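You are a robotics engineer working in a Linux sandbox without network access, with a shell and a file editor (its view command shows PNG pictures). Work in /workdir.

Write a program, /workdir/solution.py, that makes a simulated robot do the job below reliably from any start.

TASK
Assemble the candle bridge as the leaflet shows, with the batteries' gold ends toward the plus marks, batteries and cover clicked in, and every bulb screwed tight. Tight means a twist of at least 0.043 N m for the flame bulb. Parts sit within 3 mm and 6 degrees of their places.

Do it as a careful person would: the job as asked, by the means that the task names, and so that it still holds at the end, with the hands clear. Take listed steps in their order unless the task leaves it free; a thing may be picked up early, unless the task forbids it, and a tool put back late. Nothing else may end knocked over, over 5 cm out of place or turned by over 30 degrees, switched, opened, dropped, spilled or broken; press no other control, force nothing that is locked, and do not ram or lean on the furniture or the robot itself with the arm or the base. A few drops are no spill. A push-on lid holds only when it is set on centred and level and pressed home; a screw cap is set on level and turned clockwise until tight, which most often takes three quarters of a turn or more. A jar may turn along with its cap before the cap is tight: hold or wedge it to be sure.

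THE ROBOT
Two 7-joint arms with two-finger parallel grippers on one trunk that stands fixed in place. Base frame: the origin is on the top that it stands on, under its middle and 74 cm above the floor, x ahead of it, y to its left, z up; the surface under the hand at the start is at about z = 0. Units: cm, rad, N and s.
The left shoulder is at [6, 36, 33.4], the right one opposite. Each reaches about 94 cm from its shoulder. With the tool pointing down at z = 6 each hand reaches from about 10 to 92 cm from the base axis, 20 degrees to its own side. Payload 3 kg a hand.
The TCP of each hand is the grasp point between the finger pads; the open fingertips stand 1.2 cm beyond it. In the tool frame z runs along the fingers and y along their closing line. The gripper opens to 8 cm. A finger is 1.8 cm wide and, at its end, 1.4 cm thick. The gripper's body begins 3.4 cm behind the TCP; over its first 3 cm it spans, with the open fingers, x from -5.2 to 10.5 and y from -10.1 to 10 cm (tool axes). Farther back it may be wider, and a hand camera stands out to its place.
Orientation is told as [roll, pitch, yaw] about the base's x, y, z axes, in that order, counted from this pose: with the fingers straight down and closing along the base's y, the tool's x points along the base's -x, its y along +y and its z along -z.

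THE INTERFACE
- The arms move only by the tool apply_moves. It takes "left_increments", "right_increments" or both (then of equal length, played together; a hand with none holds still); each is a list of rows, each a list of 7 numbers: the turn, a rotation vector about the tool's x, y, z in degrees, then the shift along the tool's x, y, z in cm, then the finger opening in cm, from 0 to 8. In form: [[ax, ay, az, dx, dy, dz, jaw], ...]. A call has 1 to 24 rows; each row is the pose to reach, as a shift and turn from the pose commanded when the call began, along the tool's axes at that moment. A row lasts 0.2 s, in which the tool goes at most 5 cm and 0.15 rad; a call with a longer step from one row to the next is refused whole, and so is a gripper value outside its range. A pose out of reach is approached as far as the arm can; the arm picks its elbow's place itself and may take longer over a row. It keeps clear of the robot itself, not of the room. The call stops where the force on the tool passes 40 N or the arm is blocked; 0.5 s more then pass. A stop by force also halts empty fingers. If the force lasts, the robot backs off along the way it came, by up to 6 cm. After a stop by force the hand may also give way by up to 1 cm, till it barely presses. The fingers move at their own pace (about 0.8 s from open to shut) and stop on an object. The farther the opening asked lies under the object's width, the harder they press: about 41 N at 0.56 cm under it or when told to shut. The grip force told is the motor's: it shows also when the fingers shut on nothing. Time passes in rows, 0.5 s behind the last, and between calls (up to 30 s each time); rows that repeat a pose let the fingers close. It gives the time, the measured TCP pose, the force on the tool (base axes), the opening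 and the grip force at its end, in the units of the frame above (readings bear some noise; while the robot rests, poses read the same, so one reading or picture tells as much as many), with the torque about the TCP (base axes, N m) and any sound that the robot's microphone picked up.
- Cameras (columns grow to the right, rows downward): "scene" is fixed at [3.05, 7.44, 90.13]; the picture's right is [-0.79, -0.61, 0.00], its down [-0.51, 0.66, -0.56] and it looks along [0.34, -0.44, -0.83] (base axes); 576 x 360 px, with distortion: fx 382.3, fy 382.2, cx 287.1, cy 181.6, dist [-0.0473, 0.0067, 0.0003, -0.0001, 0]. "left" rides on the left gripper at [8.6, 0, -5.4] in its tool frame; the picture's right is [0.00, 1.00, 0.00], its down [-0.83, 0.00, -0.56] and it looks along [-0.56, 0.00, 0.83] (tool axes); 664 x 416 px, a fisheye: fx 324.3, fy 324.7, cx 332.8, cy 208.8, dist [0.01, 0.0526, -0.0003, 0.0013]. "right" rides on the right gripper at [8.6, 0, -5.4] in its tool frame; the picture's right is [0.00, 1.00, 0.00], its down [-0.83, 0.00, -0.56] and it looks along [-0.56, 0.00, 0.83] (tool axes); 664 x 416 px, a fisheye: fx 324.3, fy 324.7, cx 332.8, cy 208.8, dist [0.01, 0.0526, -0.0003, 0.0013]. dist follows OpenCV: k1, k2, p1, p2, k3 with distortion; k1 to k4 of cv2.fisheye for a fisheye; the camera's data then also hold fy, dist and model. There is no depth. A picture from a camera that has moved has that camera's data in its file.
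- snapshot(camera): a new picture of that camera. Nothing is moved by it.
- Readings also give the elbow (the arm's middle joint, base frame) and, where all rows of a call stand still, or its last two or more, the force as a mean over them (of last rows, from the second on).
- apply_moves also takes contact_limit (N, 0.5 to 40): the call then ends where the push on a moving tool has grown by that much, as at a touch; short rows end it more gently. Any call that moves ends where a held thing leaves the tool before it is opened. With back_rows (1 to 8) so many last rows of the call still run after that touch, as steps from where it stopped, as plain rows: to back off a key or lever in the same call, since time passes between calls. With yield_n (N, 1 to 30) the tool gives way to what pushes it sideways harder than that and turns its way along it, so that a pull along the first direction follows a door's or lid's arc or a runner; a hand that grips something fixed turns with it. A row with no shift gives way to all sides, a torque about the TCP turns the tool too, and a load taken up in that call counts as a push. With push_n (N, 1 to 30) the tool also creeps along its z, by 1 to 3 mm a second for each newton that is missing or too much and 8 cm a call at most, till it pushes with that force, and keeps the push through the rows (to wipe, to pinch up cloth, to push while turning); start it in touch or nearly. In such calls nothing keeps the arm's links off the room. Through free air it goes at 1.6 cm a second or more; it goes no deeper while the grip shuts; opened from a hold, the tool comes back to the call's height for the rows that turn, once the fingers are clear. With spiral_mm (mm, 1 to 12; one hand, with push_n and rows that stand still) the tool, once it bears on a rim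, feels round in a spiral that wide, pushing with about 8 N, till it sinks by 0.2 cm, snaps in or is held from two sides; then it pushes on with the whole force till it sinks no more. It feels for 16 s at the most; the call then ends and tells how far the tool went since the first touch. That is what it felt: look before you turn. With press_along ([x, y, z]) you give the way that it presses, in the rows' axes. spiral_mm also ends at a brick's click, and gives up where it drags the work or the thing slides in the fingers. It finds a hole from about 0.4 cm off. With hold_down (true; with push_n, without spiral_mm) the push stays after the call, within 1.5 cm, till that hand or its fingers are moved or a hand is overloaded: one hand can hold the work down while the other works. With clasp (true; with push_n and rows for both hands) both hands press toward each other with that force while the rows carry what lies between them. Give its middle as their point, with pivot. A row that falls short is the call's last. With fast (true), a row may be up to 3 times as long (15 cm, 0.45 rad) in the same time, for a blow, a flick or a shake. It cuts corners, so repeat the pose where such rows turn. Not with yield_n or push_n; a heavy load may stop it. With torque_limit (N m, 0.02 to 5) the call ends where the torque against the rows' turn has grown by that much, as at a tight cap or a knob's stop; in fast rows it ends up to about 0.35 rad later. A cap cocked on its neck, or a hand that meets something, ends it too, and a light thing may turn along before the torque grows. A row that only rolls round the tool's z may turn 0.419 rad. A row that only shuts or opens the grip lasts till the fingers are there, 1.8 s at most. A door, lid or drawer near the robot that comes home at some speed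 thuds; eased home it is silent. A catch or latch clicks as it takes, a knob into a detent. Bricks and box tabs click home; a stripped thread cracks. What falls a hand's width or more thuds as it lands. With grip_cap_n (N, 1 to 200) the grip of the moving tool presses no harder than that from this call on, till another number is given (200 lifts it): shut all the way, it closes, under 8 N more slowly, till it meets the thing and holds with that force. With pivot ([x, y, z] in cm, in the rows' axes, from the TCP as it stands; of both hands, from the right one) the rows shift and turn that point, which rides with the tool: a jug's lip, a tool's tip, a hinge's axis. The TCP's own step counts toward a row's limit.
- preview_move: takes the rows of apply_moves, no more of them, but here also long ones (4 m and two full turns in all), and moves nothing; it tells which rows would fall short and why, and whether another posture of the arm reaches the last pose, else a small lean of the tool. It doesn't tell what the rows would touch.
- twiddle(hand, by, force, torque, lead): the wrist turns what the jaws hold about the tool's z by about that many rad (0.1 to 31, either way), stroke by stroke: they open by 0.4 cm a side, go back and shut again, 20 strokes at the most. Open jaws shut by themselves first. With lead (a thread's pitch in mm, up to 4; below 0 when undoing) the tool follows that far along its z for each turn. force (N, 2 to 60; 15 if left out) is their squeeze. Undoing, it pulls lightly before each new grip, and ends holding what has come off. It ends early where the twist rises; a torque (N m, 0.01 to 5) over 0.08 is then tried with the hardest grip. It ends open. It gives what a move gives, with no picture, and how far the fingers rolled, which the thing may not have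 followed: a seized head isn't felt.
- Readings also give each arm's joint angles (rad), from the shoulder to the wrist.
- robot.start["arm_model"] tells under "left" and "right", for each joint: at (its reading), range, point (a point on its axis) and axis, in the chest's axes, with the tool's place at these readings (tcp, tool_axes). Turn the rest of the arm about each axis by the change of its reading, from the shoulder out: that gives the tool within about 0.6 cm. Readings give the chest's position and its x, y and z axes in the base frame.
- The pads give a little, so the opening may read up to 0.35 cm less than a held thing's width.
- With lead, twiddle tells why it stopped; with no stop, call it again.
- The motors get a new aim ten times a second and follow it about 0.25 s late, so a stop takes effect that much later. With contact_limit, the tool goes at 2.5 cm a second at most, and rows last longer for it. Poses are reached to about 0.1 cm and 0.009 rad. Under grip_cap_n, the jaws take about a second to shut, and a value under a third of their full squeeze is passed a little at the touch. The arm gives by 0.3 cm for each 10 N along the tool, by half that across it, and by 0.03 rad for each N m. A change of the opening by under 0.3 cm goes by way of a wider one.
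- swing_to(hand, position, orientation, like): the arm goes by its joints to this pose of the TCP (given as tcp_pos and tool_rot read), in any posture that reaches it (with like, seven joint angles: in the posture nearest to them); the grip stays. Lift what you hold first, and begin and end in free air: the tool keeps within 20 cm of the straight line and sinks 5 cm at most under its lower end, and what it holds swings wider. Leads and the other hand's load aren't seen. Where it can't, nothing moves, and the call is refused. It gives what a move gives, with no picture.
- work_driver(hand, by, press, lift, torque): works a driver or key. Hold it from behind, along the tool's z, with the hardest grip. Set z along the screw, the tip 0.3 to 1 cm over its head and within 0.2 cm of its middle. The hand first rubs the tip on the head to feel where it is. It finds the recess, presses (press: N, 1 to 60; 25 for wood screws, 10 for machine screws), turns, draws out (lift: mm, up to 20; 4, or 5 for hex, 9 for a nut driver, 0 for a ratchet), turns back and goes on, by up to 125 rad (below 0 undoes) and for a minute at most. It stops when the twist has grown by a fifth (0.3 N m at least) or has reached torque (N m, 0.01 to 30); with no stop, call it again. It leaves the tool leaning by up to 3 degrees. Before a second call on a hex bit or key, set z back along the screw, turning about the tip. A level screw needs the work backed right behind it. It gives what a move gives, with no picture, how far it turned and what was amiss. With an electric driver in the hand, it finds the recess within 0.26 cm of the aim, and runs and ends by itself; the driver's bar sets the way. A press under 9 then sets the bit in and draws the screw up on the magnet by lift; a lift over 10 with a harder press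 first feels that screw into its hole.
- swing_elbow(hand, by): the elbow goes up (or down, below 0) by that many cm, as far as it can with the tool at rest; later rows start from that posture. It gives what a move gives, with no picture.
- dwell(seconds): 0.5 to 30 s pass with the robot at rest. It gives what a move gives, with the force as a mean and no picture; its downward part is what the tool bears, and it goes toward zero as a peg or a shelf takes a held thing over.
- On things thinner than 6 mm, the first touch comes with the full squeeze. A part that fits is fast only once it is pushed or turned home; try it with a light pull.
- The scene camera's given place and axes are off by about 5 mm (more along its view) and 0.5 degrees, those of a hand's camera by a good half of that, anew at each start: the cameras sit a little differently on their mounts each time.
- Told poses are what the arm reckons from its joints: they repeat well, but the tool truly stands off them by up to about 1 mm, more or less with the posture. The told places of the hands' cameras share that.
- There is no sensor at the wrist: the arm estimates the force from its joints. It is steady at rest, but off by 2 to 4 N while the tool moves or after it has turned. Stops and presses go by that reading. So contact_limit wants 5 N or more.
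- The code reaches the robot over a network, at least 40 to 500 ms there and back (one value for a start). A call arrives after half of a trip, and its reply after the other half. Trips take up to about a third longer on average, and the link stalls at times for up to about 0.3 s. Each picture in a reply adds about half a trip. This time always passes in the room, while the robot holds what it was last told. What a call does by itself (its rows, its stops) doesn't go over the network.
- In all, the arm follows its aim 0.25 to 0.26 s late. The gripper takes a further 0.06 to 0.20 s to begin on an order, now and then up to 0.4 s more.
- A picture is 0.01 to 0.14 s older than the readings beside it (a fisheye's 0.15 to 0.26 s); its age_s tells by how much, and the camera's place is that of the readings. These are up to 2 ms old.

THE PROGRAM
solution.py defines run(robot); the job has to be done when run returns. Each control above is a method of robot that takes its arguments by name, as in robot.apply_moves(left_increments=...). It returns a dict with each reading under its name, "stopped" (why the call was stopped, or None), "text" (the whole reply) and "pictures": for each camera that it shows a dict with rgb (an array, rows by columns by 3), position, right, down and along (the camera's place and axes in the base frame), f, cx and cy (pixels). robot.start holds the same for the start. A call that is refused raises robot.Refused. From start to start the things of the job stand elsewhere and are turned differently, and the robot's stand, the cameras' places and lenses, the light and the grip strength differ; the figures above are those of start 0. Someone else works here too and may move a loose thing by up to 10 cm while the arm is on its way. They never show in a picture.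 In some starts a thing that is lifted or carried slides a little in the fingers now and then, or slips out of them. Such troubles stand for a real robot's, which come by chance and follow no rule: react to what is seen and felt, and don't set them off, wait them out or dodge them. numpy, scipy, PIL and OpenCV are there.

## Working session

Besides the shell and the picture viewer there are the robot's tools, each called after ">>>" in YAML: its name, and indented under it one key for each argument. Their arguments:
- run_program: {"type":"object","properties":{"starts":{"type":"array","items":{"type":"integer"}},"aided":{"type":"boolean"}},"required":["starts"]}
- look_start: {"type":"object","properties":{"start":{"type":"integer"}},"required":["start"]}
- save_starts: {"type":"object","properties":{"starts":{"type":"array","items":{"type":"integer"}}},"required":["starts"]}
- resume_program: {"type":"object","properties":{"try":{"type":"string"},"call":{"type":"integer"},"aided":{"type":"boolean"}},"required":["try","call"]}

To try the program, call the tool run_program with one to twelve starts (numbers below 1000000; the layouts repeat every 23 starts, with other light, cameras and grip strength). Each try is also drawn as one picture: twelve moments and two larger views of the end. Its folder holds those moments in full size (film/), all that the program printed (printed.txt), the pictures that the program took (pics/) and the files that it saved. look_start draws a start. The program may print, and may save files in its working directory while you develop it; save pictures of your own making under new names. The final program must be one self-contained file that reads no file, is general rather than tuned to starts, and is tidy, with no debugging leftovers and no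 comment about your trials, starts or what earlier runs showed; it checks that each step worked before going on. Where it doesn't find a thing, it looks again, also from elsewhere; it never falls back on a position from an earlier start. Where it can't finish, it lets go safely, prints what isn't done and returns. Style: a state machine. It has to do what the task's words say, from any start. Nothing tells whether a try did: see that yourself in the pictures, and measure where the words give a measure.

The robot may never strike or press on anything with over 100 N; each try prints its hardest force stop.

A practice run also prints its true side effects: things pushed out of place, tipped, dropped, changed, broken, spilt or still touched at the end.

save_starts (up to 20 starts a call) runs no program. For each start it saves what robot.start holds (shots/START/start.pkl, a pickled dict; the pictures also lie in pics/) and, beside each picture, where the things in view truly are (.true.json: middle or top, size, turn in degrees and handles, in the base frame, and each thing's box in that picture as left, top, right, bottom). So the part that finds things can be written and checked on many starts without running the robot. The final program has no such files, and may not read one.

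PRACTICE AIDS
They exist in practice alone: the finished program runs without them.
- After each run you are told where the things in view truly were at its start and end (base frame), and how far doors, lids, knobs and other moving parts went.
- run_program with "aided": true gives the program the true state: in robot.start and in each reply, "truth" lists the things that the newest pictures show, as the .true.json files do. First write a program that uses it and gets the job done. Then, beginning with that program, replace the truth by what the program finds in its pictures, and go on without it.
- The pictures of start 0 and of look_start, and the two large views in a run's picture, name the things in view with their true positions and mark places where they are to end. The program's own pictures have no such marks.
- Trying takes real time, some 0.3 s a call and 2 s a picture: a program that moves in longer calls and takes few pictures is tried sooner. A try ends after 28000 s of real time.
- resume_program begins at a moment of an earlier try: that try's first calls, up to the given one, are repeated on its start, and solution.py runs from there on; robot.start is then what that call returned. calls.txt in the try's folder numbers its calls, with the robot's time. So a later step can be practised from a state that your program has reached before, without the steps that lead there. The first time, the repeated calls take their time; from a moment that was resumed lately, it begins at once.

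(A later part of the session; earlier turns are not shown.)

```bash
cd /workdir && ls src dev && wc -l src/* && cat dev/mk.sh
```

```text
dev:
ba.pkl
ba.py
ba2.py
ba3.py
ba4.py
cal0.pkl
cal1.pkl
cal10.pkl
cal11.pkl
cal12.pkl
cal13.pkl
cal14.pkl
cal15.pkl
cal16.pkl
cal17.pkl
cal18.pkl
cal19.pkl
cal2.pkl
cal20.pkl
cal21.pkl
cal22.pkl
cal3.pkl
cal4.pkl
cal5.pkl
cal6.pkl
cal7.pkl
cal8.pkl
cal9.pkl
cam.py
col.py
dbg.py
e1.py
e10.py
e11.py
e12.py
e13.py
e14.py
e2.py
e3.py
e4.py
e5.py
e6.py
e7.py
e8.py
e9.py
ed.py
ev.sh
lg.sh
lib.py
mk.sh
mont.py
mounts.pkl
ortho.py
pad.py
pad2.py
pad3.py
rect.py
showlog.py
sl.py
st.py
t1.py
t10.py
t11.py
t12.py
t13.py
t14.py
t15.py
t16.py
t17.py
t18.py
t19.py
t2.py
t20.py
t21.py
t22.py
t23.py
t24.py
t25.py
t26.py
t27.py
t28.py
t29.py
t3.py
t30.py
t31.py
t32.py
t33.py
t34.py
t35.py
t36.py
t37.py
t38.py
t39.py
t4.py
t40.py
t41.py
t42.py
t43.py
t44.py
t45.py
t46.py
t47.py
t48.py
t49.py
t5.py
t50.py
t51.py
t52.py
t53.py
t54.py
t55.py
t56.py
t57.py
t58.py
t59.py
t6.py
t60.py
t61.py
t62.py
t7.py
t8.py
t9.py
tr.py
world0.pkl
world1.pkl
world10.pkl
world11.pkl
world12.pkl
world13.pkl
world14.pkl
world15.pkl
world16.pkl
world17.pkl
world18.pkl
world19.pkl
world2.pkl
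world20.pkl
world21.pkl
world22.pkl
world3.pkl
world4.pkl
world5.pkl
world6.pkl
world7.pkl
world8.pkl
world9.pkl
x1.py
x20.py
x30.py
xl.py
xlib.py

src:
a_head.py
b_kin.py
c2_hand.py
c_shapes.py
d_view.py
e_find.py
f_table.py
g_scene.py
h_plan.py
i_hand.py
j_job.py
   135 src/a_head.py
   134 src/b_kin.py
    39 src/c2_hand.py
   143 src/c_shapes.py
   293 src/d_view.py
   146 src/e_find.py
    67 src/f_table.py
   135 src/g_scene.py
   434 src/h_plan.py
   113 src/i_hand.py
   446 src/j_job.py
  2085 total
#!/bin/bash
# mk.sh final | mk.sh ['python line'] [experiment file]
cd /workdir; cat src/a_head.py src/b_kin.py src/c_shapes.py src/c2_hand.py src/[d-z]_*.py > solution.py
if [ "$1" != final ]; then cat dev/dbg.py >> solution.py; [ -n "$2" ] && cat dev/$2 >> solution.py; [ -n "$1" ] && echo "$1" >> solution.py; fi; python3 -m py_compile solution.py && wc -l solution.py
```

```bash
cd /workdir && cat src/a_head.py src/c_shapes.py
```

```text
"""Assembles the candle bridge: batteries, cover, drip rings, sleeves and bulbs, in the leaflet's order.

All lengths are in cm and all places in the base frame, unless a name or a comment says otherwise.
"""
import contextlib
import enum
import functools
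import itertools
from collections import namedtuple

import cv2
import numpy as np
from scipy import ndimage
from scipy.spatial import ConvexHull
from scipy.spatial.transform import Rotation

HANDS = ("left", "right")
UP = np.array([0.0, 0.0, 1.0])
TOOL_DOWN = np.diag([-1.0, 1.0, -1.0])


# ---------------------------------------------------------------- geometry

def vec(*values):
    return np.array(values, float)


def dot(a, b):
    return np.einsum("...i,...i", a, b)


def norm(v):
    return np.sqrt(dot(v, v))


def cross(a, b):
    return a[..., [1, 2, 0]] * b[..., [2, 0, 1]] - a[..., [2, 0, 1]] * b[..., [1, 2, 0]]


def unit(v):
    return v / (norm(v)[..., None] + 1e-12)


def wrap(angle):
    return (angle + np.pi) % (2 * np.pi) - np.pi


def turn(axis, angle):
    """Rotation matrices about one unit axis, for one angle or an array of them."""
    k = cross(np.eye(3), axis)
    angle = np.asarray(angle, float)[..., None, None]
    return np.eye(3) + np.sin(angle) * k + (1 - np.cos(angle)) * (k @ k)


def from_rotvec(v):
    return Rotation.from_rotvec(v).as_matrix()


def to_rotvec(R):
    return Rotation.from_matrix(R).as_rotvec()


def tool_axes(yaw, pitch=0.0, roll=0.0):
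    """The tool's axes; a pitch below zero leans the hand toward its camera's side."""
    return turn(UP, yaw) @ turn(vec(0, 1, 0), pitch) @ turn(vec(1, 0, 0), roll) @ TOOL_DOWN


class Pose(namedtuple("Pose", "p R")):
    """A place and axes."""

    def apply(self, points):
        return np.asarray(points, float) @ self.R.T + self.p

    def local(self, points):
        return (np.asarray(points, float) - self.p) @ self.R

    def times(self, other):
        return Pose(self.apply(other.p), self.R @ other.R)

    def inverse(self):
        return Pose(-self.p @ self.R, self.R.T)

    def shifted(self, by):
        return Pose(self.p + by, self.R)

    def raised(self, by):
        return self.shifted(by * UP)

    def backed(self, by):
        return self.shifted(-by * self.R[:, 2])

    def rolled(self, by):
        return Pose(self.p, self.R @ turn(UP, by))

    def at_height(self, z):
        return self.raised(z - self.p[2])

    def nudged(self, step):
        """Shifted by step[:3] and turned about its own origin by step[3:], in the outer axes."""
        return Pose(self.p + step[:3], from_rotvec(step[3:]) @ self.R)

    def toward(self, other, share):
        return Pose(self.p + share * (other.p - self.p), self.R @ from_rotvec(share * to_rotvec(self.R.T @ other.R)))

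    def gap(self, other):
        """Distance and angle to another pose."""
        return norm(other.p - self.p), norm(to_rotvec(self.R.T @ other.R))


def level_pose(x, y, z, yaw):
    return Pose(vec(x, y, z), turn(UP, yaw))


def line(poses, step=3.0):
    """Poses at short steps along the straight lines through the given ones, without the first."""
    between = []
    for a, b in zip(poses, poses[1:]):
        distance, angle = a.gap(b)
        count = int(max(distance / step, angle / 0.135)) + 1
        between += [a.toward(b, (i + 1) / count) for i in range(count)]
    return between


def stacked(poses):
    return np.array([pose.p for pose in poses]), np.array([pose.R for pose in poses])


def from_bar(points, middle, half):
    """How far the points lie from a line that reaches from its middle by `half` either way."""
    offsets = points - middle
    return norm(offsets - np.clip(dot(offsets, half) / dot(half, half), -1, 1)[..., None] * half)


def heading(direction):
    return np.arctan2(direction[1], direction[0])


# ---------------------------------------------------------------- shapes

class Solid:
    """A convex body of one colour, with points along its edges and over its faces."""

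    def __init__(self, corners, colour=None, spacing=0.5):
        corners = np.asarray(corners, float)
        hull = ConvexHull(corners)
        self.colour = colour
        self.corners = corners[hull.vertices]
        self.middle, self.half = (corners.min(0) + corners.max(0)) / 2, np.ptp(corners, axis=0) / 2
        self.radius = norm(corners - self.middle).max()
        self.planes = np.unique(hull.equations.round(5) + 0.0, axis=0)
        normals = hull.equations[:, :3]
        edges = []
        for face, neighbours in enumerate(hull.neighbors):
            for other in neighbours[(neighbours > face) & (normals[neighbours] @ normals[face] < 0.9999)]:
                a, b = corners[np.intersect1d(hull.simplices[face], hull.simplices[other])]
                count = max(1, round(norm(b - a) / spacing))
                edges += [[a + (b - a) * (i + 0.5) / count, unit(b - a), normals[face], normals[other]]
                          for i in range(count)]
        self.edges = np.array(edges)
        triangles = corners[hull.simplices]
        areas = norm(cross(triangles[:, 1] - triangles[:, 0], triangles[:, 2] - triangles[:, 0])) / 2
        count = int(areas.sum() / spacing ** 2) + 1
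        faces = np.searchsorted(np.cumsum(areas), (np.arange(count) + 0.5) * areas.sum() / count)
        shares = np.random.default_rng(0).dirichlet([1, 1, 1], count)
        self.skin = np.stack([np.einsum("nk,nkj->nj", shares, triangles[faces]), normals[faces]], 1)

    def distance(self, points):
        """How far the points lie outside, at the least; below zero inside."""
        return (self.planes[:, :3] @ points.T + self.planes[:, 3:]).max(0)

    def hides(self, points, eye, margin):
        """Whether the body, grown by the margin, stands between each point and the eye."""
        rate = self.planes[:, :3] @ (eye - points).T + 1e-12
        crossing = (margin - self.planes[:, 3:] - self.planes[:, :3] @ points.T) / rate
        return np.where(rate < 0, crossing, 0).max(0) < np.where(rate > 0, crossing, 1).min(0)


def box(xs, ys, zs, colour=None, spacing=0.5):
    return Solid(list(itertools.product(xs, ys, zs)), colour, spacing)


def lathe(profile, colour=None, at=(0.0, 0.0), spacing=0.35, sides=24):
    """A round body along z, from pairs of height and radius."""
    angles = np.arange(sides) * 2 * np.pi / sides
    return Solid([[at[0] + r * np.cos(a), at[1] + r * np.sin(a), z] for z, r in profile for a in angles], colour, spacing)


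def rod(radius, low, high, colour=None, **options):
    return lathe([(low, radius), (high, radius)], colour, **options)


def evenly(rows, count):
    """So many rows, with their points (the first entry of each) as far apart as can be."""
    chosen, gaps = [], np.full(len(rows), np.inf)
    for _ in range(count):
        chosen.append(gaps.argmax())
        gaps = np.minimum(gaps, norm(rows[:, 0] - rows[chosen[-1], 0]))
    return rows[chosen]


class Kind:
    """The shape of a sort of thing, in its own frame; z is the axis of the round ones."""

    def __init__(self, name, solids, is_round=False):
        self.name, self.solids, self.is_round = name, solids, is_round
        self.corners = np.concatenate([solid.corners for solid in solids])
        self.radius = norm(self.corners).max()
        self.edges = np.concatenate([solid.edges for solid in solids])
        self.edge_colours = np.concatenate([[solid.colour or ""] * len(solid.edges) for solid in solids])
        self.skin = np.concatenate([solid.skin for solid in solids])
        self.hull = evenly(np.vstack([self.edges[:, 0], self.skin[:, 0]])[:, None], 150)[:, 0]
        self.probes = {}
        for colour in dict.fromkeys(solid.colour for solid in solids if solid.colour):
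            skin = evenly(np.concatenate([solid.skin for solid in solids if solid.colour == colour]), 20)
            edges = evenly(self.edges[self.edge_colours == colour], 20)
            self.probes[colour] = skin[:, 0] - 0.2 * skin[:, 1], edges[:, 0] + 0.9 * unit(edges[:, 2] + edges[:, 3])


def in_line(rays, middle, radius):
    """Whether unit rays from the origin pass through a ball."""
    return (rays @ middle) ** 2 > middle @ middle - radius ** 2


class Thing:
    """One thing of a kind, at a pose."""

    def __init__(self, kind, pose):
        self.kind, self.pose = kind, pose
        self.set_aside = 0

    @property
    def axis(self):
        return self.pose.R[:, 2]

    @property
    def foot(self):
        return self.pose.apply(self.kind.corners)[:, 2].min()

    def distance(self, points, within=4.0):
        """Distance of the points from the thing, told only up to `within`."""
        local = self.pose.R.T @ (points - self.pose.p).T
        result = np.full(len(points), within, float)
        for solid in self.kind.solids:
            near = np.flatnonzero((np.abs(local - solid.middle[:, None]) < solid.half[:, None] + within).all(0))
            result[near] = np.minimum(result[near], solid.distance(local[:, near].T))
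        return result

    def hides(self, points, eye, margin=0.0):
        points, eye = self.pose.local(points), self.pose.local(eye)
        rays, hidden = unit(points - eye), np.zeros(len(points), bool)
        for solid in self.kind.solids:
            near = in_line(rays, solid.middle - eye, solid.radius + margin)
            if near.any():
                hidden[near] |= solid.hides(points[near], eye, margin)
        return hidden


# The bridge's frame: x toward the plus marks, y from the battery box toward the posts, z up from the table.
POSTS = [vec(x, 3.5, 14.8 - 2.2 * abs(x) / 6) for x in (-12, 12, -6, 6, 0)]
POST_LENGTH, POST_RADIUS = 7.0, 0.73
BOX_Y = -3.6

BRIDGE = Kind("bridge", [
    box((-5.75, 5.75), (BOX_Y - 1.62, BOX_Y + 1.62), (1.2, 2.12), "black"),
    box((-16, 16), (-6.5, 6.5), (0, 1.2), "white", 0.8),
    *[box((x - 0.15, x + 0.15), (BOX_Y - 1.28, BOX_Y + 1.28), (2.12, 3.0), "black") for x in (-5.63, 0, 5.63)],
    *[box((x - 3, x + 3), (1, 6), (1.2, top - POST_LENGTH), "white", 0.8) for x, _, top in POSTS],
    *[rod(POST_RADIUS, top - POST_LENGTH, top - 1.2, at=(x, y), spacing=0.7, sides=16) for x, y, top in POSTS],
    *[rod(POST_RADIUS, top - 1.2, top, "gold", at=(x, y), spacing=0.5, sides=16) for x, y, top in POSTS],
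    *[rod(0.46, top - 0.02, top + 0.02, at=(x, y), sides=12) for x, y, top in POSTS]])
BATTERY = Kind("battery", [rod(1.29, 0.96, 2.39, "gold"), rod(1.29, -2.39, 0.96, "green")], True)
COVER = Kind("cover", [box((-6.2, 6.2), (-2, 2), (-1.55, 1.55), "blue"),
                       box((-6.0, 6.0), (-0.42, 0.42), (1.5, 1.58), "gold")])
RING = Kind("drip ring", [lathe([(-0.54, 1.89), (-0.44, 2.0), (0.44, 2.0), (0.54, 1.89)], "gold", sides=28),
                          rod(0.84, -0.55, 0.55)], True)
SLEEVE = Kind("sleeve", [rod(1.14, -2.88, 2.88, "red"), rod(0.82, -2.9, 2.9)], True)
BULB = Kind("bulb", [lathe([(-1.78, 0.46), (-0.72, 1.0), (0.35, 1.0), (1.55, 0.585), (2.6, 0.12)], "amber", spacing=0.3),
                     lathe([(-2.6, 0.2), (-2.35, 0.455), (-1.78, 0.455)], spacing=0.2, sides=16)], True)
```

```bash
cd /workdir && cat src/e_find.py
```

```text
# ---------------------------------------------------------------- finding things

LYING = turn(vec(0, 1, 0), np.pi / 2)


def stances(kind):
    """The ways in which the kind rests on a level surface, before any turn about the vertical."""
    if kind is COVER:
        return [*turn(vec(1, 0, 0), np.arange(4) * np.pi / 2), LYING, LYING.T]
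    return [np.eye(3), LYING] if kind in (BATTERY, SLEEVE, BULB) else [np.eye(3)]


def likeness(kind, places, axes, views, others):
    """How well the views show the kind's colours at each of the poses, and not round about them."""
    inside, around = np.zeros((2, len(kind.probes), 2, len(places)))
    for view in views:
        near = view.shows(places, others, -1.2)
        nearness = 30 / norm(places[near] - view.pose.p)
        for row, (colour, probes) in enumerate(kind.probes.items()):
            pixels = view.project(np.concatenate(probes) @ np.swapaxes(axes[near], 1, 2) + places[near, None])
            seen = view.sample(view.colour("open"), pixels)
            if kind is COVER and colour == "gold":   # its stripe shows from one side only
                seen *= dot(axes[near, :, 2], unit(view.pose.p - places[near]))[:, None] > 0.15
            shares = np.stack([seen * view.sample(view.colour(colour), pixels), seen]) * nearness[:, None]
            for sums, half in zip((inside, around), np.split(shares, 2, -1)):
                sums[row][:, near] += half.mean(-1)
    return np.mean((inside[:, 0] / (inside[:, 1] + 0.2)) * (1 - around[:, 0] / (around[:, 1] + 1e-6)), 0)


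def guesses(kind, views, where, random, count=3000):
    """Resting poses that put the kind's first colour on pixels of that colour."""
    colour, (probes, _) = next(iter(kind.probes.items()))
    places, axes = [], []
    for view in views:
        share = view.colour(colour) * view.colour("open")
        weights = np.cumsum(share * (1.01 - cv2.blur(share, (25, 25))) ** 2 + 1e-7, dtype=float)
        rows, columns = np.unravel_index(np.searchsorted(weights, random.uniform(0, weights[-1], count)), share.shape)
        R = turn(UP, random.uniform(-np.pi, np.pi, count)) @ random.choice(stances(kind), count)
        lift = 0 if kind is BRIDGE else random.choice([0, 0, 0, 0, 0.8, 1.2, 1.2, 3.4], count)
        offsets = rotate(R, random.choice(probes, count))
        heights = lift - (R[:, 2] @ kind.corners.T).min(1) * (kind is not BRIDGE) + offsets[:, 2]
        places.append(view.on_level(np.stack([columns, rows], 1), heights[:, None]) - offsets)
        axes.append(R)
    places, axes = np.concatenate(places), np.concatenate(axes)
    chosen = random.permutation(np.flatnonzero(where(places)))[:count]
    return places[chosen], axes[chosen]


def candidates(kind, views, others, where, most=30):
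    """The poses at which the colours agree best, found by letting guesses wander."""
    random = np.random.default_rng(0)
    places, axes = guesses(kind, views, where, random)
    spread = vec(1, 1, 0, 0, 0, 0.12) if kind is BRIDGE else vec(0.7, 0.7, 0.3, 0.05, 0.05, 0.9 / kind.radius)
    for width in (1, 0.7, 0.5, 0.3, 0):
        feet = places[:, 2] + (axes[:, 2] @ kind.corners.T).min(1)
        merit = likeness(kind, places, axes, views, others) - 0.04 * np.abs(feet) + 0.2 * np.minimum(feet, 0)
        best = []
        while len(best) < most and len(merit) and merit.max() > 0.1:
            best.append(merit.argmax())
            alike = axes[:, :, 2] @ axes[best[-1], :, 2]
            merit[(norm(places[:, :2] - places[best[-1], :2]) < 1.8) & ((np.abs(alike) if kind is SLEEVE else alike) > 0.5)] = 0
        if not best or not width:
            return [Thing(kind, Pose(places[i], axes[i])) for i in best]
        steps = width * spread * random.normal(size=(len(best), 50, 6)) * (np.arange(50) > 0)[:, None]
        places = (places[best, None] + steps[..., :3]).reshape(-1, 3)
        axes = from_rotvec(steps[..., 3:].reshape(-1, 3)) @ np.repeat(axes[best], 50, 0)


def evidence(thing, views, others):
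    """How well edges and colours show the thing at its pose, from 0 to about 1; None if nothing would."""
    traces = [found for found in (trace(view, thing, others, 1) for view in views) if found]
    if not traces:
        return None
    strength = np.concatenate([found.strength.max(1) for found in traces]).mean()
    drop = np.concatenate([found.drop[found.coloured].max(1) for found in traces])
    colours = likeness(thing.kind, thing.pose.p[None], thing.pose.R[None], views, others)[0]
    return np.sqrt(colours) * strength * drop.sum() / (len(drop) + 10)


def agreement(thing, views, others):
    """The share of the thing's edges that the views show right where they are expected."""
    traces = [found for found in (trace(view, thing, others, 3) for view in views) if found]
    places, strengths = np.hstack([np.zeros((2, 0)), *(found.match(np.zeros(len(found.points)), 1.5) for found in traces)])
    return np.sum((np.abs(places) < 1) & (strengths > 0.15)) / (len(places) + 8)


def at_rest(thing, slack):
    """The nearest pose in which the thing rests squarely, if it is within so many rad of one."""
    for stance in stances(thing.kind):
        up = stance[2] if stance[2, 2] or not thing.kind.is_round else unit(thing.pose.R[2] * vec(1, 1, 0))
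        up = thing.pose.R @ up
        if thing.kind in (BATTERY, RING, SLEEVE) and up[2] < 0:
            up = -up
        if up[2] > np.cos(slack):
            return Pose(thing.pose.p, from_rotvec(cross(up, UP) / np.sinc(np.arccos(min(up[2], 1)) / np.pi)) @ thing.pose.R)


def refine(thing, views, others, span=8):
    """Fits a loose part freely, then lets it rest squarely, and on the table, where it nearly does."""
    turning = 1.0 / thing.kind.radius
    if not fit(thing, views, (0.4, 0.4, 0.3, 0.08, 0.08, 0.4 * turning), others, span):
        return False
    square = at_rest(thing, 0.15)
    if square:
        thing.pose = square
        on_table = thing.foot < 0.4
        thing.pose = square.raised(-thing.foot * on_table)
        fit(thing, views, (0.3, 0.3, 0.2 * (not on_table), 0, 0, 0.2 * turning), others, rough=False)
    return True


def motion(kind, old, new):
    """The rigid motion from one pose of a part to another, without any spin of a round part about its axis."""
    R = new.R @ old.R.T
    if kind.is_round:
        a, b = old.R[:, 2], new.R[:, 2]
        R = from_rotvec(unit(cross(a, b)) * np.arccos(np.clip(a @ b, -1, 1)))
    return Pose(new.p - R @ old.p, R)


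def overlap(a, b):
    """How deep two things reach into each other."""
    return -min(one.distance(other.pose.apply(other.kind.skin[:, 0])).min() for one, other in ((a, b), (b, a)))


def rules_out(known, thing):
    """Whether a thing can't be there besides a known one: it is the same one again, or reaches into it."""
    again = known.kind is thing.kind and norm((known.pose.p - thing.pose.p)[:2]) < 1.5 * thing.kind.corners[:, 1].max()
    return again or overlap(thing, known) > 0.5


def find(kind, count, views, others, where, least):
    """Up to so many more things of the kind, besides the others; their evidence is at least `least`."""
    found, rivals = [], []
    for thing in candidates(kind, views, others, where, 8 + 3 * count):
        if refine(thing, views, others, 5) and where(thing.pose.p[None])[0]:
            thing.evidence = evidence(thing, views, others) or 0
            rivals.append(thing)
    for thing in sorted(rivals, key=lambda thing: -thing.evidence):
        known = [*others, *found]
        if (len(found) < count and thing.evidence >= least and not any(rules_out(other, thing) for other in known)
                and (evidence(thing, views, known) or 0) >= least):
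            found.append(thing)
    return found
```

```bash
cd /workdir && cat src/j_job.py
```

```text
# ---------------------------------------------------------------- the job

SEEN = 0.2
# Where else to try a part that sits up on the rim of its seat: along the camera's view and across it.
SECOND_TRIES = [(0, 0), (0, 0), (0.2, 0), (-0.2, 0), (0, 0.2), (0, -0.2)]
MOST_SURVEYS, MOST_TROUBLES = 5, 30   # surveys for one seat, troubles in all

State = enum.Enum("State", "SURVEY CHOOSE SHIFT LOOK PICK CARRY ALIGN INSERT RELEASE CHECK PRESS SCREW RECOVER FINISH END")


def survey_poses(middle, number):
    """Hands and poses from which the cameras see the workplace; they differ from one survey to the next."""
    shift = vec(np.sin(2.4 * number), np.cos(2.4 * number)) * (3, 7) * (number > 0)
    for x, z, pitch, offsets in ((55, 40, 0.3, (40, 14, -14, -40)), (33, 42, 0.58, (-38, -13, 13, 38))):
        for offset in offsets:
            place = vec(x, middle + offset) + shift
            name = "left" if place[1] > (-12 if offset == max(offsets) else 0) else "right"
            yield name, Pose(vec(*place, z), tool_axes(np.clip(heading(place - BASES[name]), -0.7, 0.7), pitch))


def unseen_table(middle):
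    """What the arms keep clear of before the first survey: a table whose wall stands just beyond that survey's poses."""
    mat = Thing(MAT, level_pose(31, middle, 0, 0))
    return Scene(Thing(BRIDGE, mat.pose), mat, leaflet_at(mat, 0))


def near(place, radius):
    return lambda places: norm((places - place)[..., :2]) < radius


class Job:
    """The state machine: each state is a method that does one step and names the next state."""

    def __init__(self, robot):
        self.link = Link(robot)
        self.hands = {name: Hand(self.link, name) for name in HANDS}
        self.hand = self.hands["left"]
        self.middle = np.mean([hand.pose.p[1] for hand in self.hands.values()])
        self.scene = None
        self.planner = Planner(unseen_table(self.middle), {name: hand.arm for name, hand in self.hands.items()})
        self.seat = self.transfer = self.stance = None
        self.support = self.goal = None   # what the held part is to be laid on, and its pose in that thing's frame
        self.grasp = None                 # the held part's pose in the tool's frame, as gripped or after a slide
        self.height = None                # of the part over its seat, as last seen
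        self.shifts_left = 3              # tries at dragging the bridge
        self.surveys = self.idle_surveys = self.troubles = self.misses = 0

    def run(self):
        state = State.SURVEY
        while state is not State.END:
            try:
                state = self.step(state)
            except Trouble as trouble:
                print(f"{state.name.lower()}: {trouble}")
                self.troubles += 1
                state = State.CHOOSE if state is State.RECOVER and self.scene else State.RECOVER
            if self.troubles >= MOST_TROUBLES and state is not State.END:
                state = State.FINISH

    @property
    def held(self):
        return self.transfer and self.hands[self.transfer.pick.hand].held

    def step(self, state):
        return getattr(self, state.name.lower())()

    # ------------------------------------------------------------ moving

    def use(self, name):
        """Takes a hand into work, with the other one out of its way."""
        for other in HANDS:
            if other != name:
                self.park(other)
        self.hand = self.hands[name]

    def park(self, name):
        self.hand = self.hands[name]
        arm = self.hand.arm
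        if np.abs(self.hand.q - arm.parked).max() > 0.25:
            self.travel(arm.pose(arm.parked), arm.parked)

    def travel(self, pose, q=None):
        hand = self.hand
        if q is None:
            (q,), (strain,) = hand.arm.easiest(*stacked([pose]))
            if strain == np.inf:
                raise Trouble("no posture reaches that pose")
        points = [PALM_POINTS[hand.name], finger_points(hand.opening)]
        if hand.held:
            points.append(hand.held.pose.apply(hand.held.kind.hull))
        route = Route(self.planner, hand.name, hand.q, q, np.vstack(points)).find()
        if not route:
            raise Trouble("no clear route")
        for posture in route[:-1]:
            hand.swing(posture)
        hand.swing(q, pose)

    def farthest(self, q, start, ends):
        """The first of the ends that the arm reaches straight from the start, and its posture there."""
        for end in ends:
            posture = self.planner.along(self.hand.name, q, start, end)
            if posture is not None:
                return end, posture
        return ends[-1], None

    def approach(self, stance, outposts):
        """Travels to the first of the outposts from which the hand can go straight on to the stance."""
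        self.use(stance.hand)
        self.stance = stance
        self.travel(*self.farthest(stance.q, stance.pose, [*outposts, stance.before]))

    def withdraw(self, height):
        """Rises by that much, or as far as there is room."""
        pose = self.hand.pose
        ends = [pose.raised(share * height) for share in (1, 0.8, 0.6, 0.4)]
        self.hand.play(line([pose, self.farthest(self.hand.q, pose, [*ends, pose.raised(2)])[0]], 2.0))

    # ------------------------------------------------------------ seeing

    def shows(self, views, thing, *but):
        """Faint colours will do where the edges are right."""
        others = self.scene.things(thing, *but)
        return (evidence(thing, views, others) or 0) > (0.04 if agreement(thing, views, others) > 0.6 else SEEN)

    def locate_bridge(self, views):
        """Fits the bridge anew; if it isn't about where it was, it is looked for round about."""
        bridge = self.scene.bridge
        for attempt in range(4):
            if attempt == 1:
                found = candidates(BRIDGE, views, [self.scene.leaflet], near(bridge.pose.p, 16), 3)
            if attempt and not found:
                break
            guess = found.pop(0) if attempt else Thing(BRIDGE, bridge.pose)
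            before, bridge.pose = bridge.pose, guess.pose
            fit(bridge, views, (0.3, 0.3, 0.08, 0, 0, 0.015), self.scene.things(bridge), span=10)
            if agreement(bridge, views, self.scene.things(bridge)) > 0.48:
                return
            bridge.pose = before
        self.scene.stale = True
        raise Trouble("the bridge is not to be seen at its place")

    def locate(self, part, views):
        """Fits a loose part anew; if it isn't about where it was, it is looked for round about."""
        others, place = self.scene.things(part), part.pose.p
        if refine(part, views, others) and self.shows(views[-1:], part):
            return True
        for found in find(part.kind, 1, views[-1:], others, near(place, 14), SEEN):
            part.pose = found.pose
            return True
        self.scene.loose.remove(part)
        self.scene.stale = True
        return False

    def locate_held(self, view):
        """Fits the part in the fingers, where it may have slid down or swung a little."""
        held = self.held
        if abs(self.hand.opening - self.transfer.grip.width) > 0.5:
            raise Trouble(f"the {held.kind.name} has left the fingers")
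        part = Thing(held.kind, view.tool.times(self.grasp))
        fit(part, [View(view.rgb, view.camera, view.tool, view.opening)], (0.04, 0.04, 0.3, 0.02, 0.02, 0), span=10)
        held.pose = view.tool.inverse().times(part.pose)
        if held.pose.gap(self.grasp)[0] > 0.2:
            self.grasp = held.pose

    def height_on_seat(self, part, views):
        """How high the views show the part over its seat; None unless it is squarely there."""
        seated = part.pose = self.scene.part_at(self.seat).pose
        fit(part, views, (0.1, 0.1, 0.4, 0.03, 0.03, 0.03), self.scene.things(self.seat), span=16)
        offset, askew = part.pose.p - seated.p, norm(to_rotvec(motion(part.kind, seated, part.pose).R))
        if self.shows(views, part, self.seat) and norm(offset[:2]) < 0.4 and askew < (0.1 if self.seat.fast else 0.2):
            return offset[2]

    # ------------------------------------------------------------ the states

    def survey(self):
        """Looks over the whole workplace and takes stock."""
        if self.idle_surveys == MOST_SURVEYS:
            return State.FINISH
        views, working = [], self.hand
        for name, pose in sorted(survey_poses(self.middle, self.surveys), key=lambda entry: entry[0] != working.name):
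            with contextlib.suppress(Trouble):
                self.use(name)
                self.travel(pose)
                views.append(self.hand.look())
                self.hand.camera.tints.append(table_tint(views[-1].rgb))
        self.surveys += 1
        self.idle_surveys += 1
        if self.scene:
            self.locate_bridge(views)
            self.seat.filled = self.seat.filled or self.shows(views, self.scene.part_at(self.seat))
        else:
            bridges = candidates(BRIDGE, views, [], lambda places: np.abs(places[:, 0] - 32) < 40) if views else []
            if not bridges:
                return State.SURVEY
            calibrate(views, bridges[0])
            mat = find_mat(views)
            self.scene = Scene(bridges[0], mat, find_leaflet(views, mat))
            self.planner = Planner(self.scene, self.planner.arms)
        self.scene.take_stock(views, self.held)
        return State.CHOOSE

    def choose(self):
        """Takes up the leaflet's next step, and plans how a part gets there."""
        self.stance = None
        self.seat = next((seat for seat in self.scene.seats if not seat.done), None)
        if not self.seat:
            return State.FINISH
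        if self.scene.stale:
            return State.SURVEY
        if self.held:
            return State.CARRY
        if self.seat.filled:
            return State.CHECK
        if self.shifts_left and self.scene.way_out() is not None:
            return State.SHIFT
        self.shifts_left = 0
        self.transfer = self.planner.next_transfer(self.seat)
        if not self.transfer:
            print(f"no way to the {self.seat.name} yet")
            self.planner.forgive()
            return State.SURVEY
        return State.LOOK

    def shift(self):
        """Drags the bridge by its middle post a little away from a base that leaves the hands too little room."""
        self.shifts_left -= 1
        bridge, by = self.scene.bridge, self.scene.way_out()
        stance = self.planner.over(self.scene.seats[-1], self.hand.name, -3.5, LEANS[:5], 3, 3, lambda tool: [(0, tool.shifted(by))])
        self.approach(stance, [stance.before.raised(3)])
        hand, planned = self.hand, bridge.pose
        hand.set_jaw(3)
        self.locate_bridge([hand.look()])
        start = bridge.pose.times(planned.inverse()).times(stance.pose)
        hand.move(start.raised(3))
        hand.move(start)
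        hand.set_jaw(0, grip_cap_n=40)
        if abs(hand.opening - 2 * POST_RADIUS) > 0.4:
            raise Trouble("the fingers did not close on the post")
        self.shifts_left = 0
        hand.feel(start.shifted(by), 18)
        bridge.pose = bridge.pose.shifted((hand.pose.p - start.p) * (1, 1, 0))
        hand.set_jaw(3)
        self.withdraw(7)
        self.locate_bridge([hand.look()])
        return State.CHOOSE

    def look(self):
        """Comes up to the part and measures it from close by."""
        part, grip, pick = self.transfer.part, self.transfer.grip, self.transfer.pick
        self.approach(pick, [pick.pose.backed(by) for by in (13, 10, 7)])
        self.hand.jaw, planned, views = grip.opening, part.pose, []
        for by in (7, 4):
            views.append(self.hand.look())
            if not self.locate(part, views):
                self.planner.shun(pick)
                return State.CHOOSE
            tool = motion(part.kind, planned, part.pose).times(pick.pose)
            distance, angle = pick.pose.gap(tool)
            if distance > 1.5 or angle > 0.3 or not self.planner.has_room(pick.hand, tool, grip.opening, part):
                return State.CHOOSE
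            self.stance = pick._replace(pose=tool)
            self.hand.move(tool.backed(by))
        return State.PICK

    def pick(self):
        """Closes the fingers on the part and lifts it."""
        hand, part, grip = self.hand, self.transfer.part, self.transfer.grip
        if hand.feel(self.stance.pose, 10) > 0.3:
            raise Trouble(f"the hand met something on its way to the {part.kind.name}")
        hand.set_jaw(0, grip_cap_n=SQUEEZE[part.kind])
        if abs(hand.opening - grip.width) > 0.4:
            raise Trouble(f"the fingers closed to {hand.opening:.1f} cm at the {part.kind.name}")
        self.scene.loose.remove(part)
        error = hand.pose.inverse().times(self.stance.pose)
        self.grasp = grip.pose.inverse().nudged(np.hstack([error.p, to_rotvec(error.R)]) * (1, 0, 1, 0, 1, 0))
        hand.held = Thing(part.kind, self.grasp)
        self.withdraw(6)
        self.locate_held(hand.look())
        return State.CARRY

    def carry(self):
        """Brings the part over its place, in a stance that suits how it lies in the fingers."""
        self.use(self.transfer.pick.hand)
        self.stance = None
        stance, self.support, self.goal = self.planner.placing(self.transfer, self.held)
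        self.approach(stance, [stance.before.raised(by) for by in (5, 3)])
        self.misses = 0
        return State.ALIGN

    def aim(self):
        """The tool's pose at which the part is to be let go."""
        return self.support.pose.times(self.goal).times(self.held.pose.inverse())

    def align(self):
        """Measures the part in the fingers and the bridge, from higher up and from just over the place."""
        views, hover = [], norm(self.stance.before.p - self.stance.pose.p)
        for _ in range(2):
            views.append(self.hand.look())
            self.locate_held(views[-1])
            if self.support is self.scene.bridge:
                self.locate_bridge(views)
            distance, angle = self.aim().gap(self.stance.pose)
            if distance > 1.0 or angle > 0.12 or not self.planner.has_room(self.hand.name, self.aim(), self.hand.opening):
                self.troubles += 1
                return State.CARRY
            aside = self.aim().R[:, 1]
            along, across = SECOND_TRIES[self.misses]
            self.hand.move(self.aim().raised(hover).shifted(along * cross(aside, UP) + across * aside))
        return State.INSERT

    def insert(self):
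        """Lowers the part by feel; if it sits up on a rim, it is tried again a little aside."""
        hand, start = self.hand, self.hand.pose
        end = start.at_height(self.aim().p[2])
        depth = start.p[2] - end.p[2]
        gentle = start.raised(-min(depth, 1.6))
        if hand.feel(gentle, 6, 0.2) < 0.15 and depth > 1.6:
            hand.feel(end, 8)
        if hand.pose.p[2] - end.p[2] < max(0.5 * (depth - 1), 0.2):
            turning = self.support is self.scene.bridge and along_bulb(self.held.kind, self.held.pose.inverse())
            return State.SCREW if turning and self.free_stroke() else State.RELEASE
        hand.move(start)
        self.misses += 1
        if self.misses == len(SECOND_TRIES):
            raise Trouble(f"the {self.held.kind.name} does not go onto its place")
        return State.ALIGN

    def free_stroke(self):
        """The longest stroke that the hand has room for where it stands, or 0."""
        hand = self.hand
        ends = [end for _, end in strokes(hand.pose) if self.planner.along(hand.name, hand.q, hand.pose, end) is not None]
        return max((hand.pose.gap(end)[1] for end in ends), default=0)

    def release(self):
        """Lets go and rises; a part that was only set aside is measured where it lies."""
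        part, self.hand.held = Thing(self.held.kind, self.hand.pose.times(self.held.pose)), None
        self.hand.set_jaw(self.hand.opening + 1.5 * SLACK)
        if self.support is self.scene.bridge:
            self.seat.filled = True
            self.withdraw(max(7, self.seat.entry + 1))
            return State.CHECK
        part.set_aside = self.transfer.part.set_aside + (not overturned(self.transfer.part))
        self.scene.loose.append(part)
        self.withdraw(8)
        self.locate(part, [self.hand.look()])
        return State.CHOOSE

    def check(self):
        """Looks whether the part sits on its seat, if need be from two places, and what is left to do to it."""
        seat, part, views = self.seat, self.scene.part_at(self.seat), []
        for lift in (2, 7):
            if views or norm(self.hand.pose.p - part.pose.p) > 16:
                self.approach(self.planner.over(seat, self.hand.name, max(seat.entry, 6) + lift, LEANS[:7], 6, 0), [])
            views.append(self.hand.look())
            self.locate_bridge(views)
            self.height = self.height_on_seat(part, views)
            if self.height is not None and self.height < (0.45 if seat.fast else 1.2):
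                if not seat.fast:
                    return State.SCREW if seat.kind is BULB else State.PRESS
                seat.done, self.idle_surveys, self.planner.caution = True, 0, 0.0
                print(f"done: {seat.name}")
                return State.CHOOSE
        print(f"the {seat.name} is not on its seat")
        seat.empty()
        self.scene.loose.append(part)
        self.locate(part, views)
        return State.CHOOSE

    def press(self):
        """Presses a battery or the cover home with shut fingers."""
        top = (self.seat.kind.corners @ self.seat.pose.R[2]).max()
        stance = self.planner.over(self.seat, self.hand.name, top, LEANS[:5], 0, 2.5)
        self.approach(stance, [stance.before.raised(3)])
        hand = self.hand
        hand.set_jaw(0)
        self.link.heard = ""
        hand.move(stance.before)
        hand.feel(stance.pose.raised(-0.4), 16, 0.2)
        self.seat.fast = "snap" in self.link.heard or hand.pose.p[2] - stance.pose.p[2] < 0.2
        hand.move(stance.before)
        hand.jaw = 6.0
        self.withdraw(5)
        if not self.seat.fast:
            raise Trouble(f"the {self.seat.name} did not click in")
        return State.CHECK

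    def screw(self):
        """Turns the bulb in, stroke by stroke, till two strokes in a row meet the twist of a tight one."""
        if not self.held:
            stance = self.planner.over(self.seat, self.hand.name, self.height - 1.0, SLIGHT_LEANS, 3.2, 3.4, strokes)
            self.approach(stance, [stance.before.raised(3)])
            self.hand.set_jaw(3.2)
            self.hand.move(stance.before)
            self.hand.feel(stance.pose, 8)
        hand, pose, stroke, tight_strokes = self.hand, self.hand.pose, self.free_stroke() or min(STROKES), 0
        hand.held, self.seat.filled = None, True
        for _ in range(int(29 / stroke)):
            rolled, tight = hand.twist(stroke)
            tight_strokes = tight_strokes + 1 if tight else 0
            if tight_strokes == 2:
                self.seat.fast = True
                break
            pose = pose.raised(-0.1 * PITCH * rolled / (2 * np.pi))
            hand.move(pose)
        self.withdraw(7)
        if not self.seat.fast:
            raise Trouble(f"the {self.seat.name} does not get tight")
        return State.CHECK

    def recover(self):
        """Gets the hand clear after a trouble, and keeps from the stance in which it came."""
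        hand, stance, self.stance = self.hand, self.stance, None
        if not self.scene:
            return State.SURVEY
        if stance:
            self.planner.shun(stance)
        self.link.call("dwell", seconds=0.5)
        if hand.held and abs(hand.opening - self.transfer.grip.width) > 0.5:
            hand.held, self.scene.stale = None, True
        if not hand.held:
            hand.set_jaw(max(hand.opening + GAP, 3))
        if hand.pose.p[2] < 24:
            self.withdraw(8)
        return State.CHOOSE

    def finish(self):
        """Lets go of what is held, takes the hands away and tells what is not done."""
        if self.held:
            with contextlib.suppress(Trouble):
                self.approach(self.transfer.pick, [])
                self.hand.feel(self.transfer.pick.pose, 6)
                self.hand.held = None
                self.hand.set_jaw(self.transfer.grip.opening)
                self.withdraw(8)
        for name in HANDS:
            with contextlib.suppress(Trouble):
                self.park(name)
        left = [seat.name for seat in (self.scene.seats if self.scene else leaflet_steps()) if not seat.done]
        print("not done: " + ", ".join(left) if left else "the candle bridge is assembled")
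        return State.END


def run(robot):
    Job(robot).run()
```

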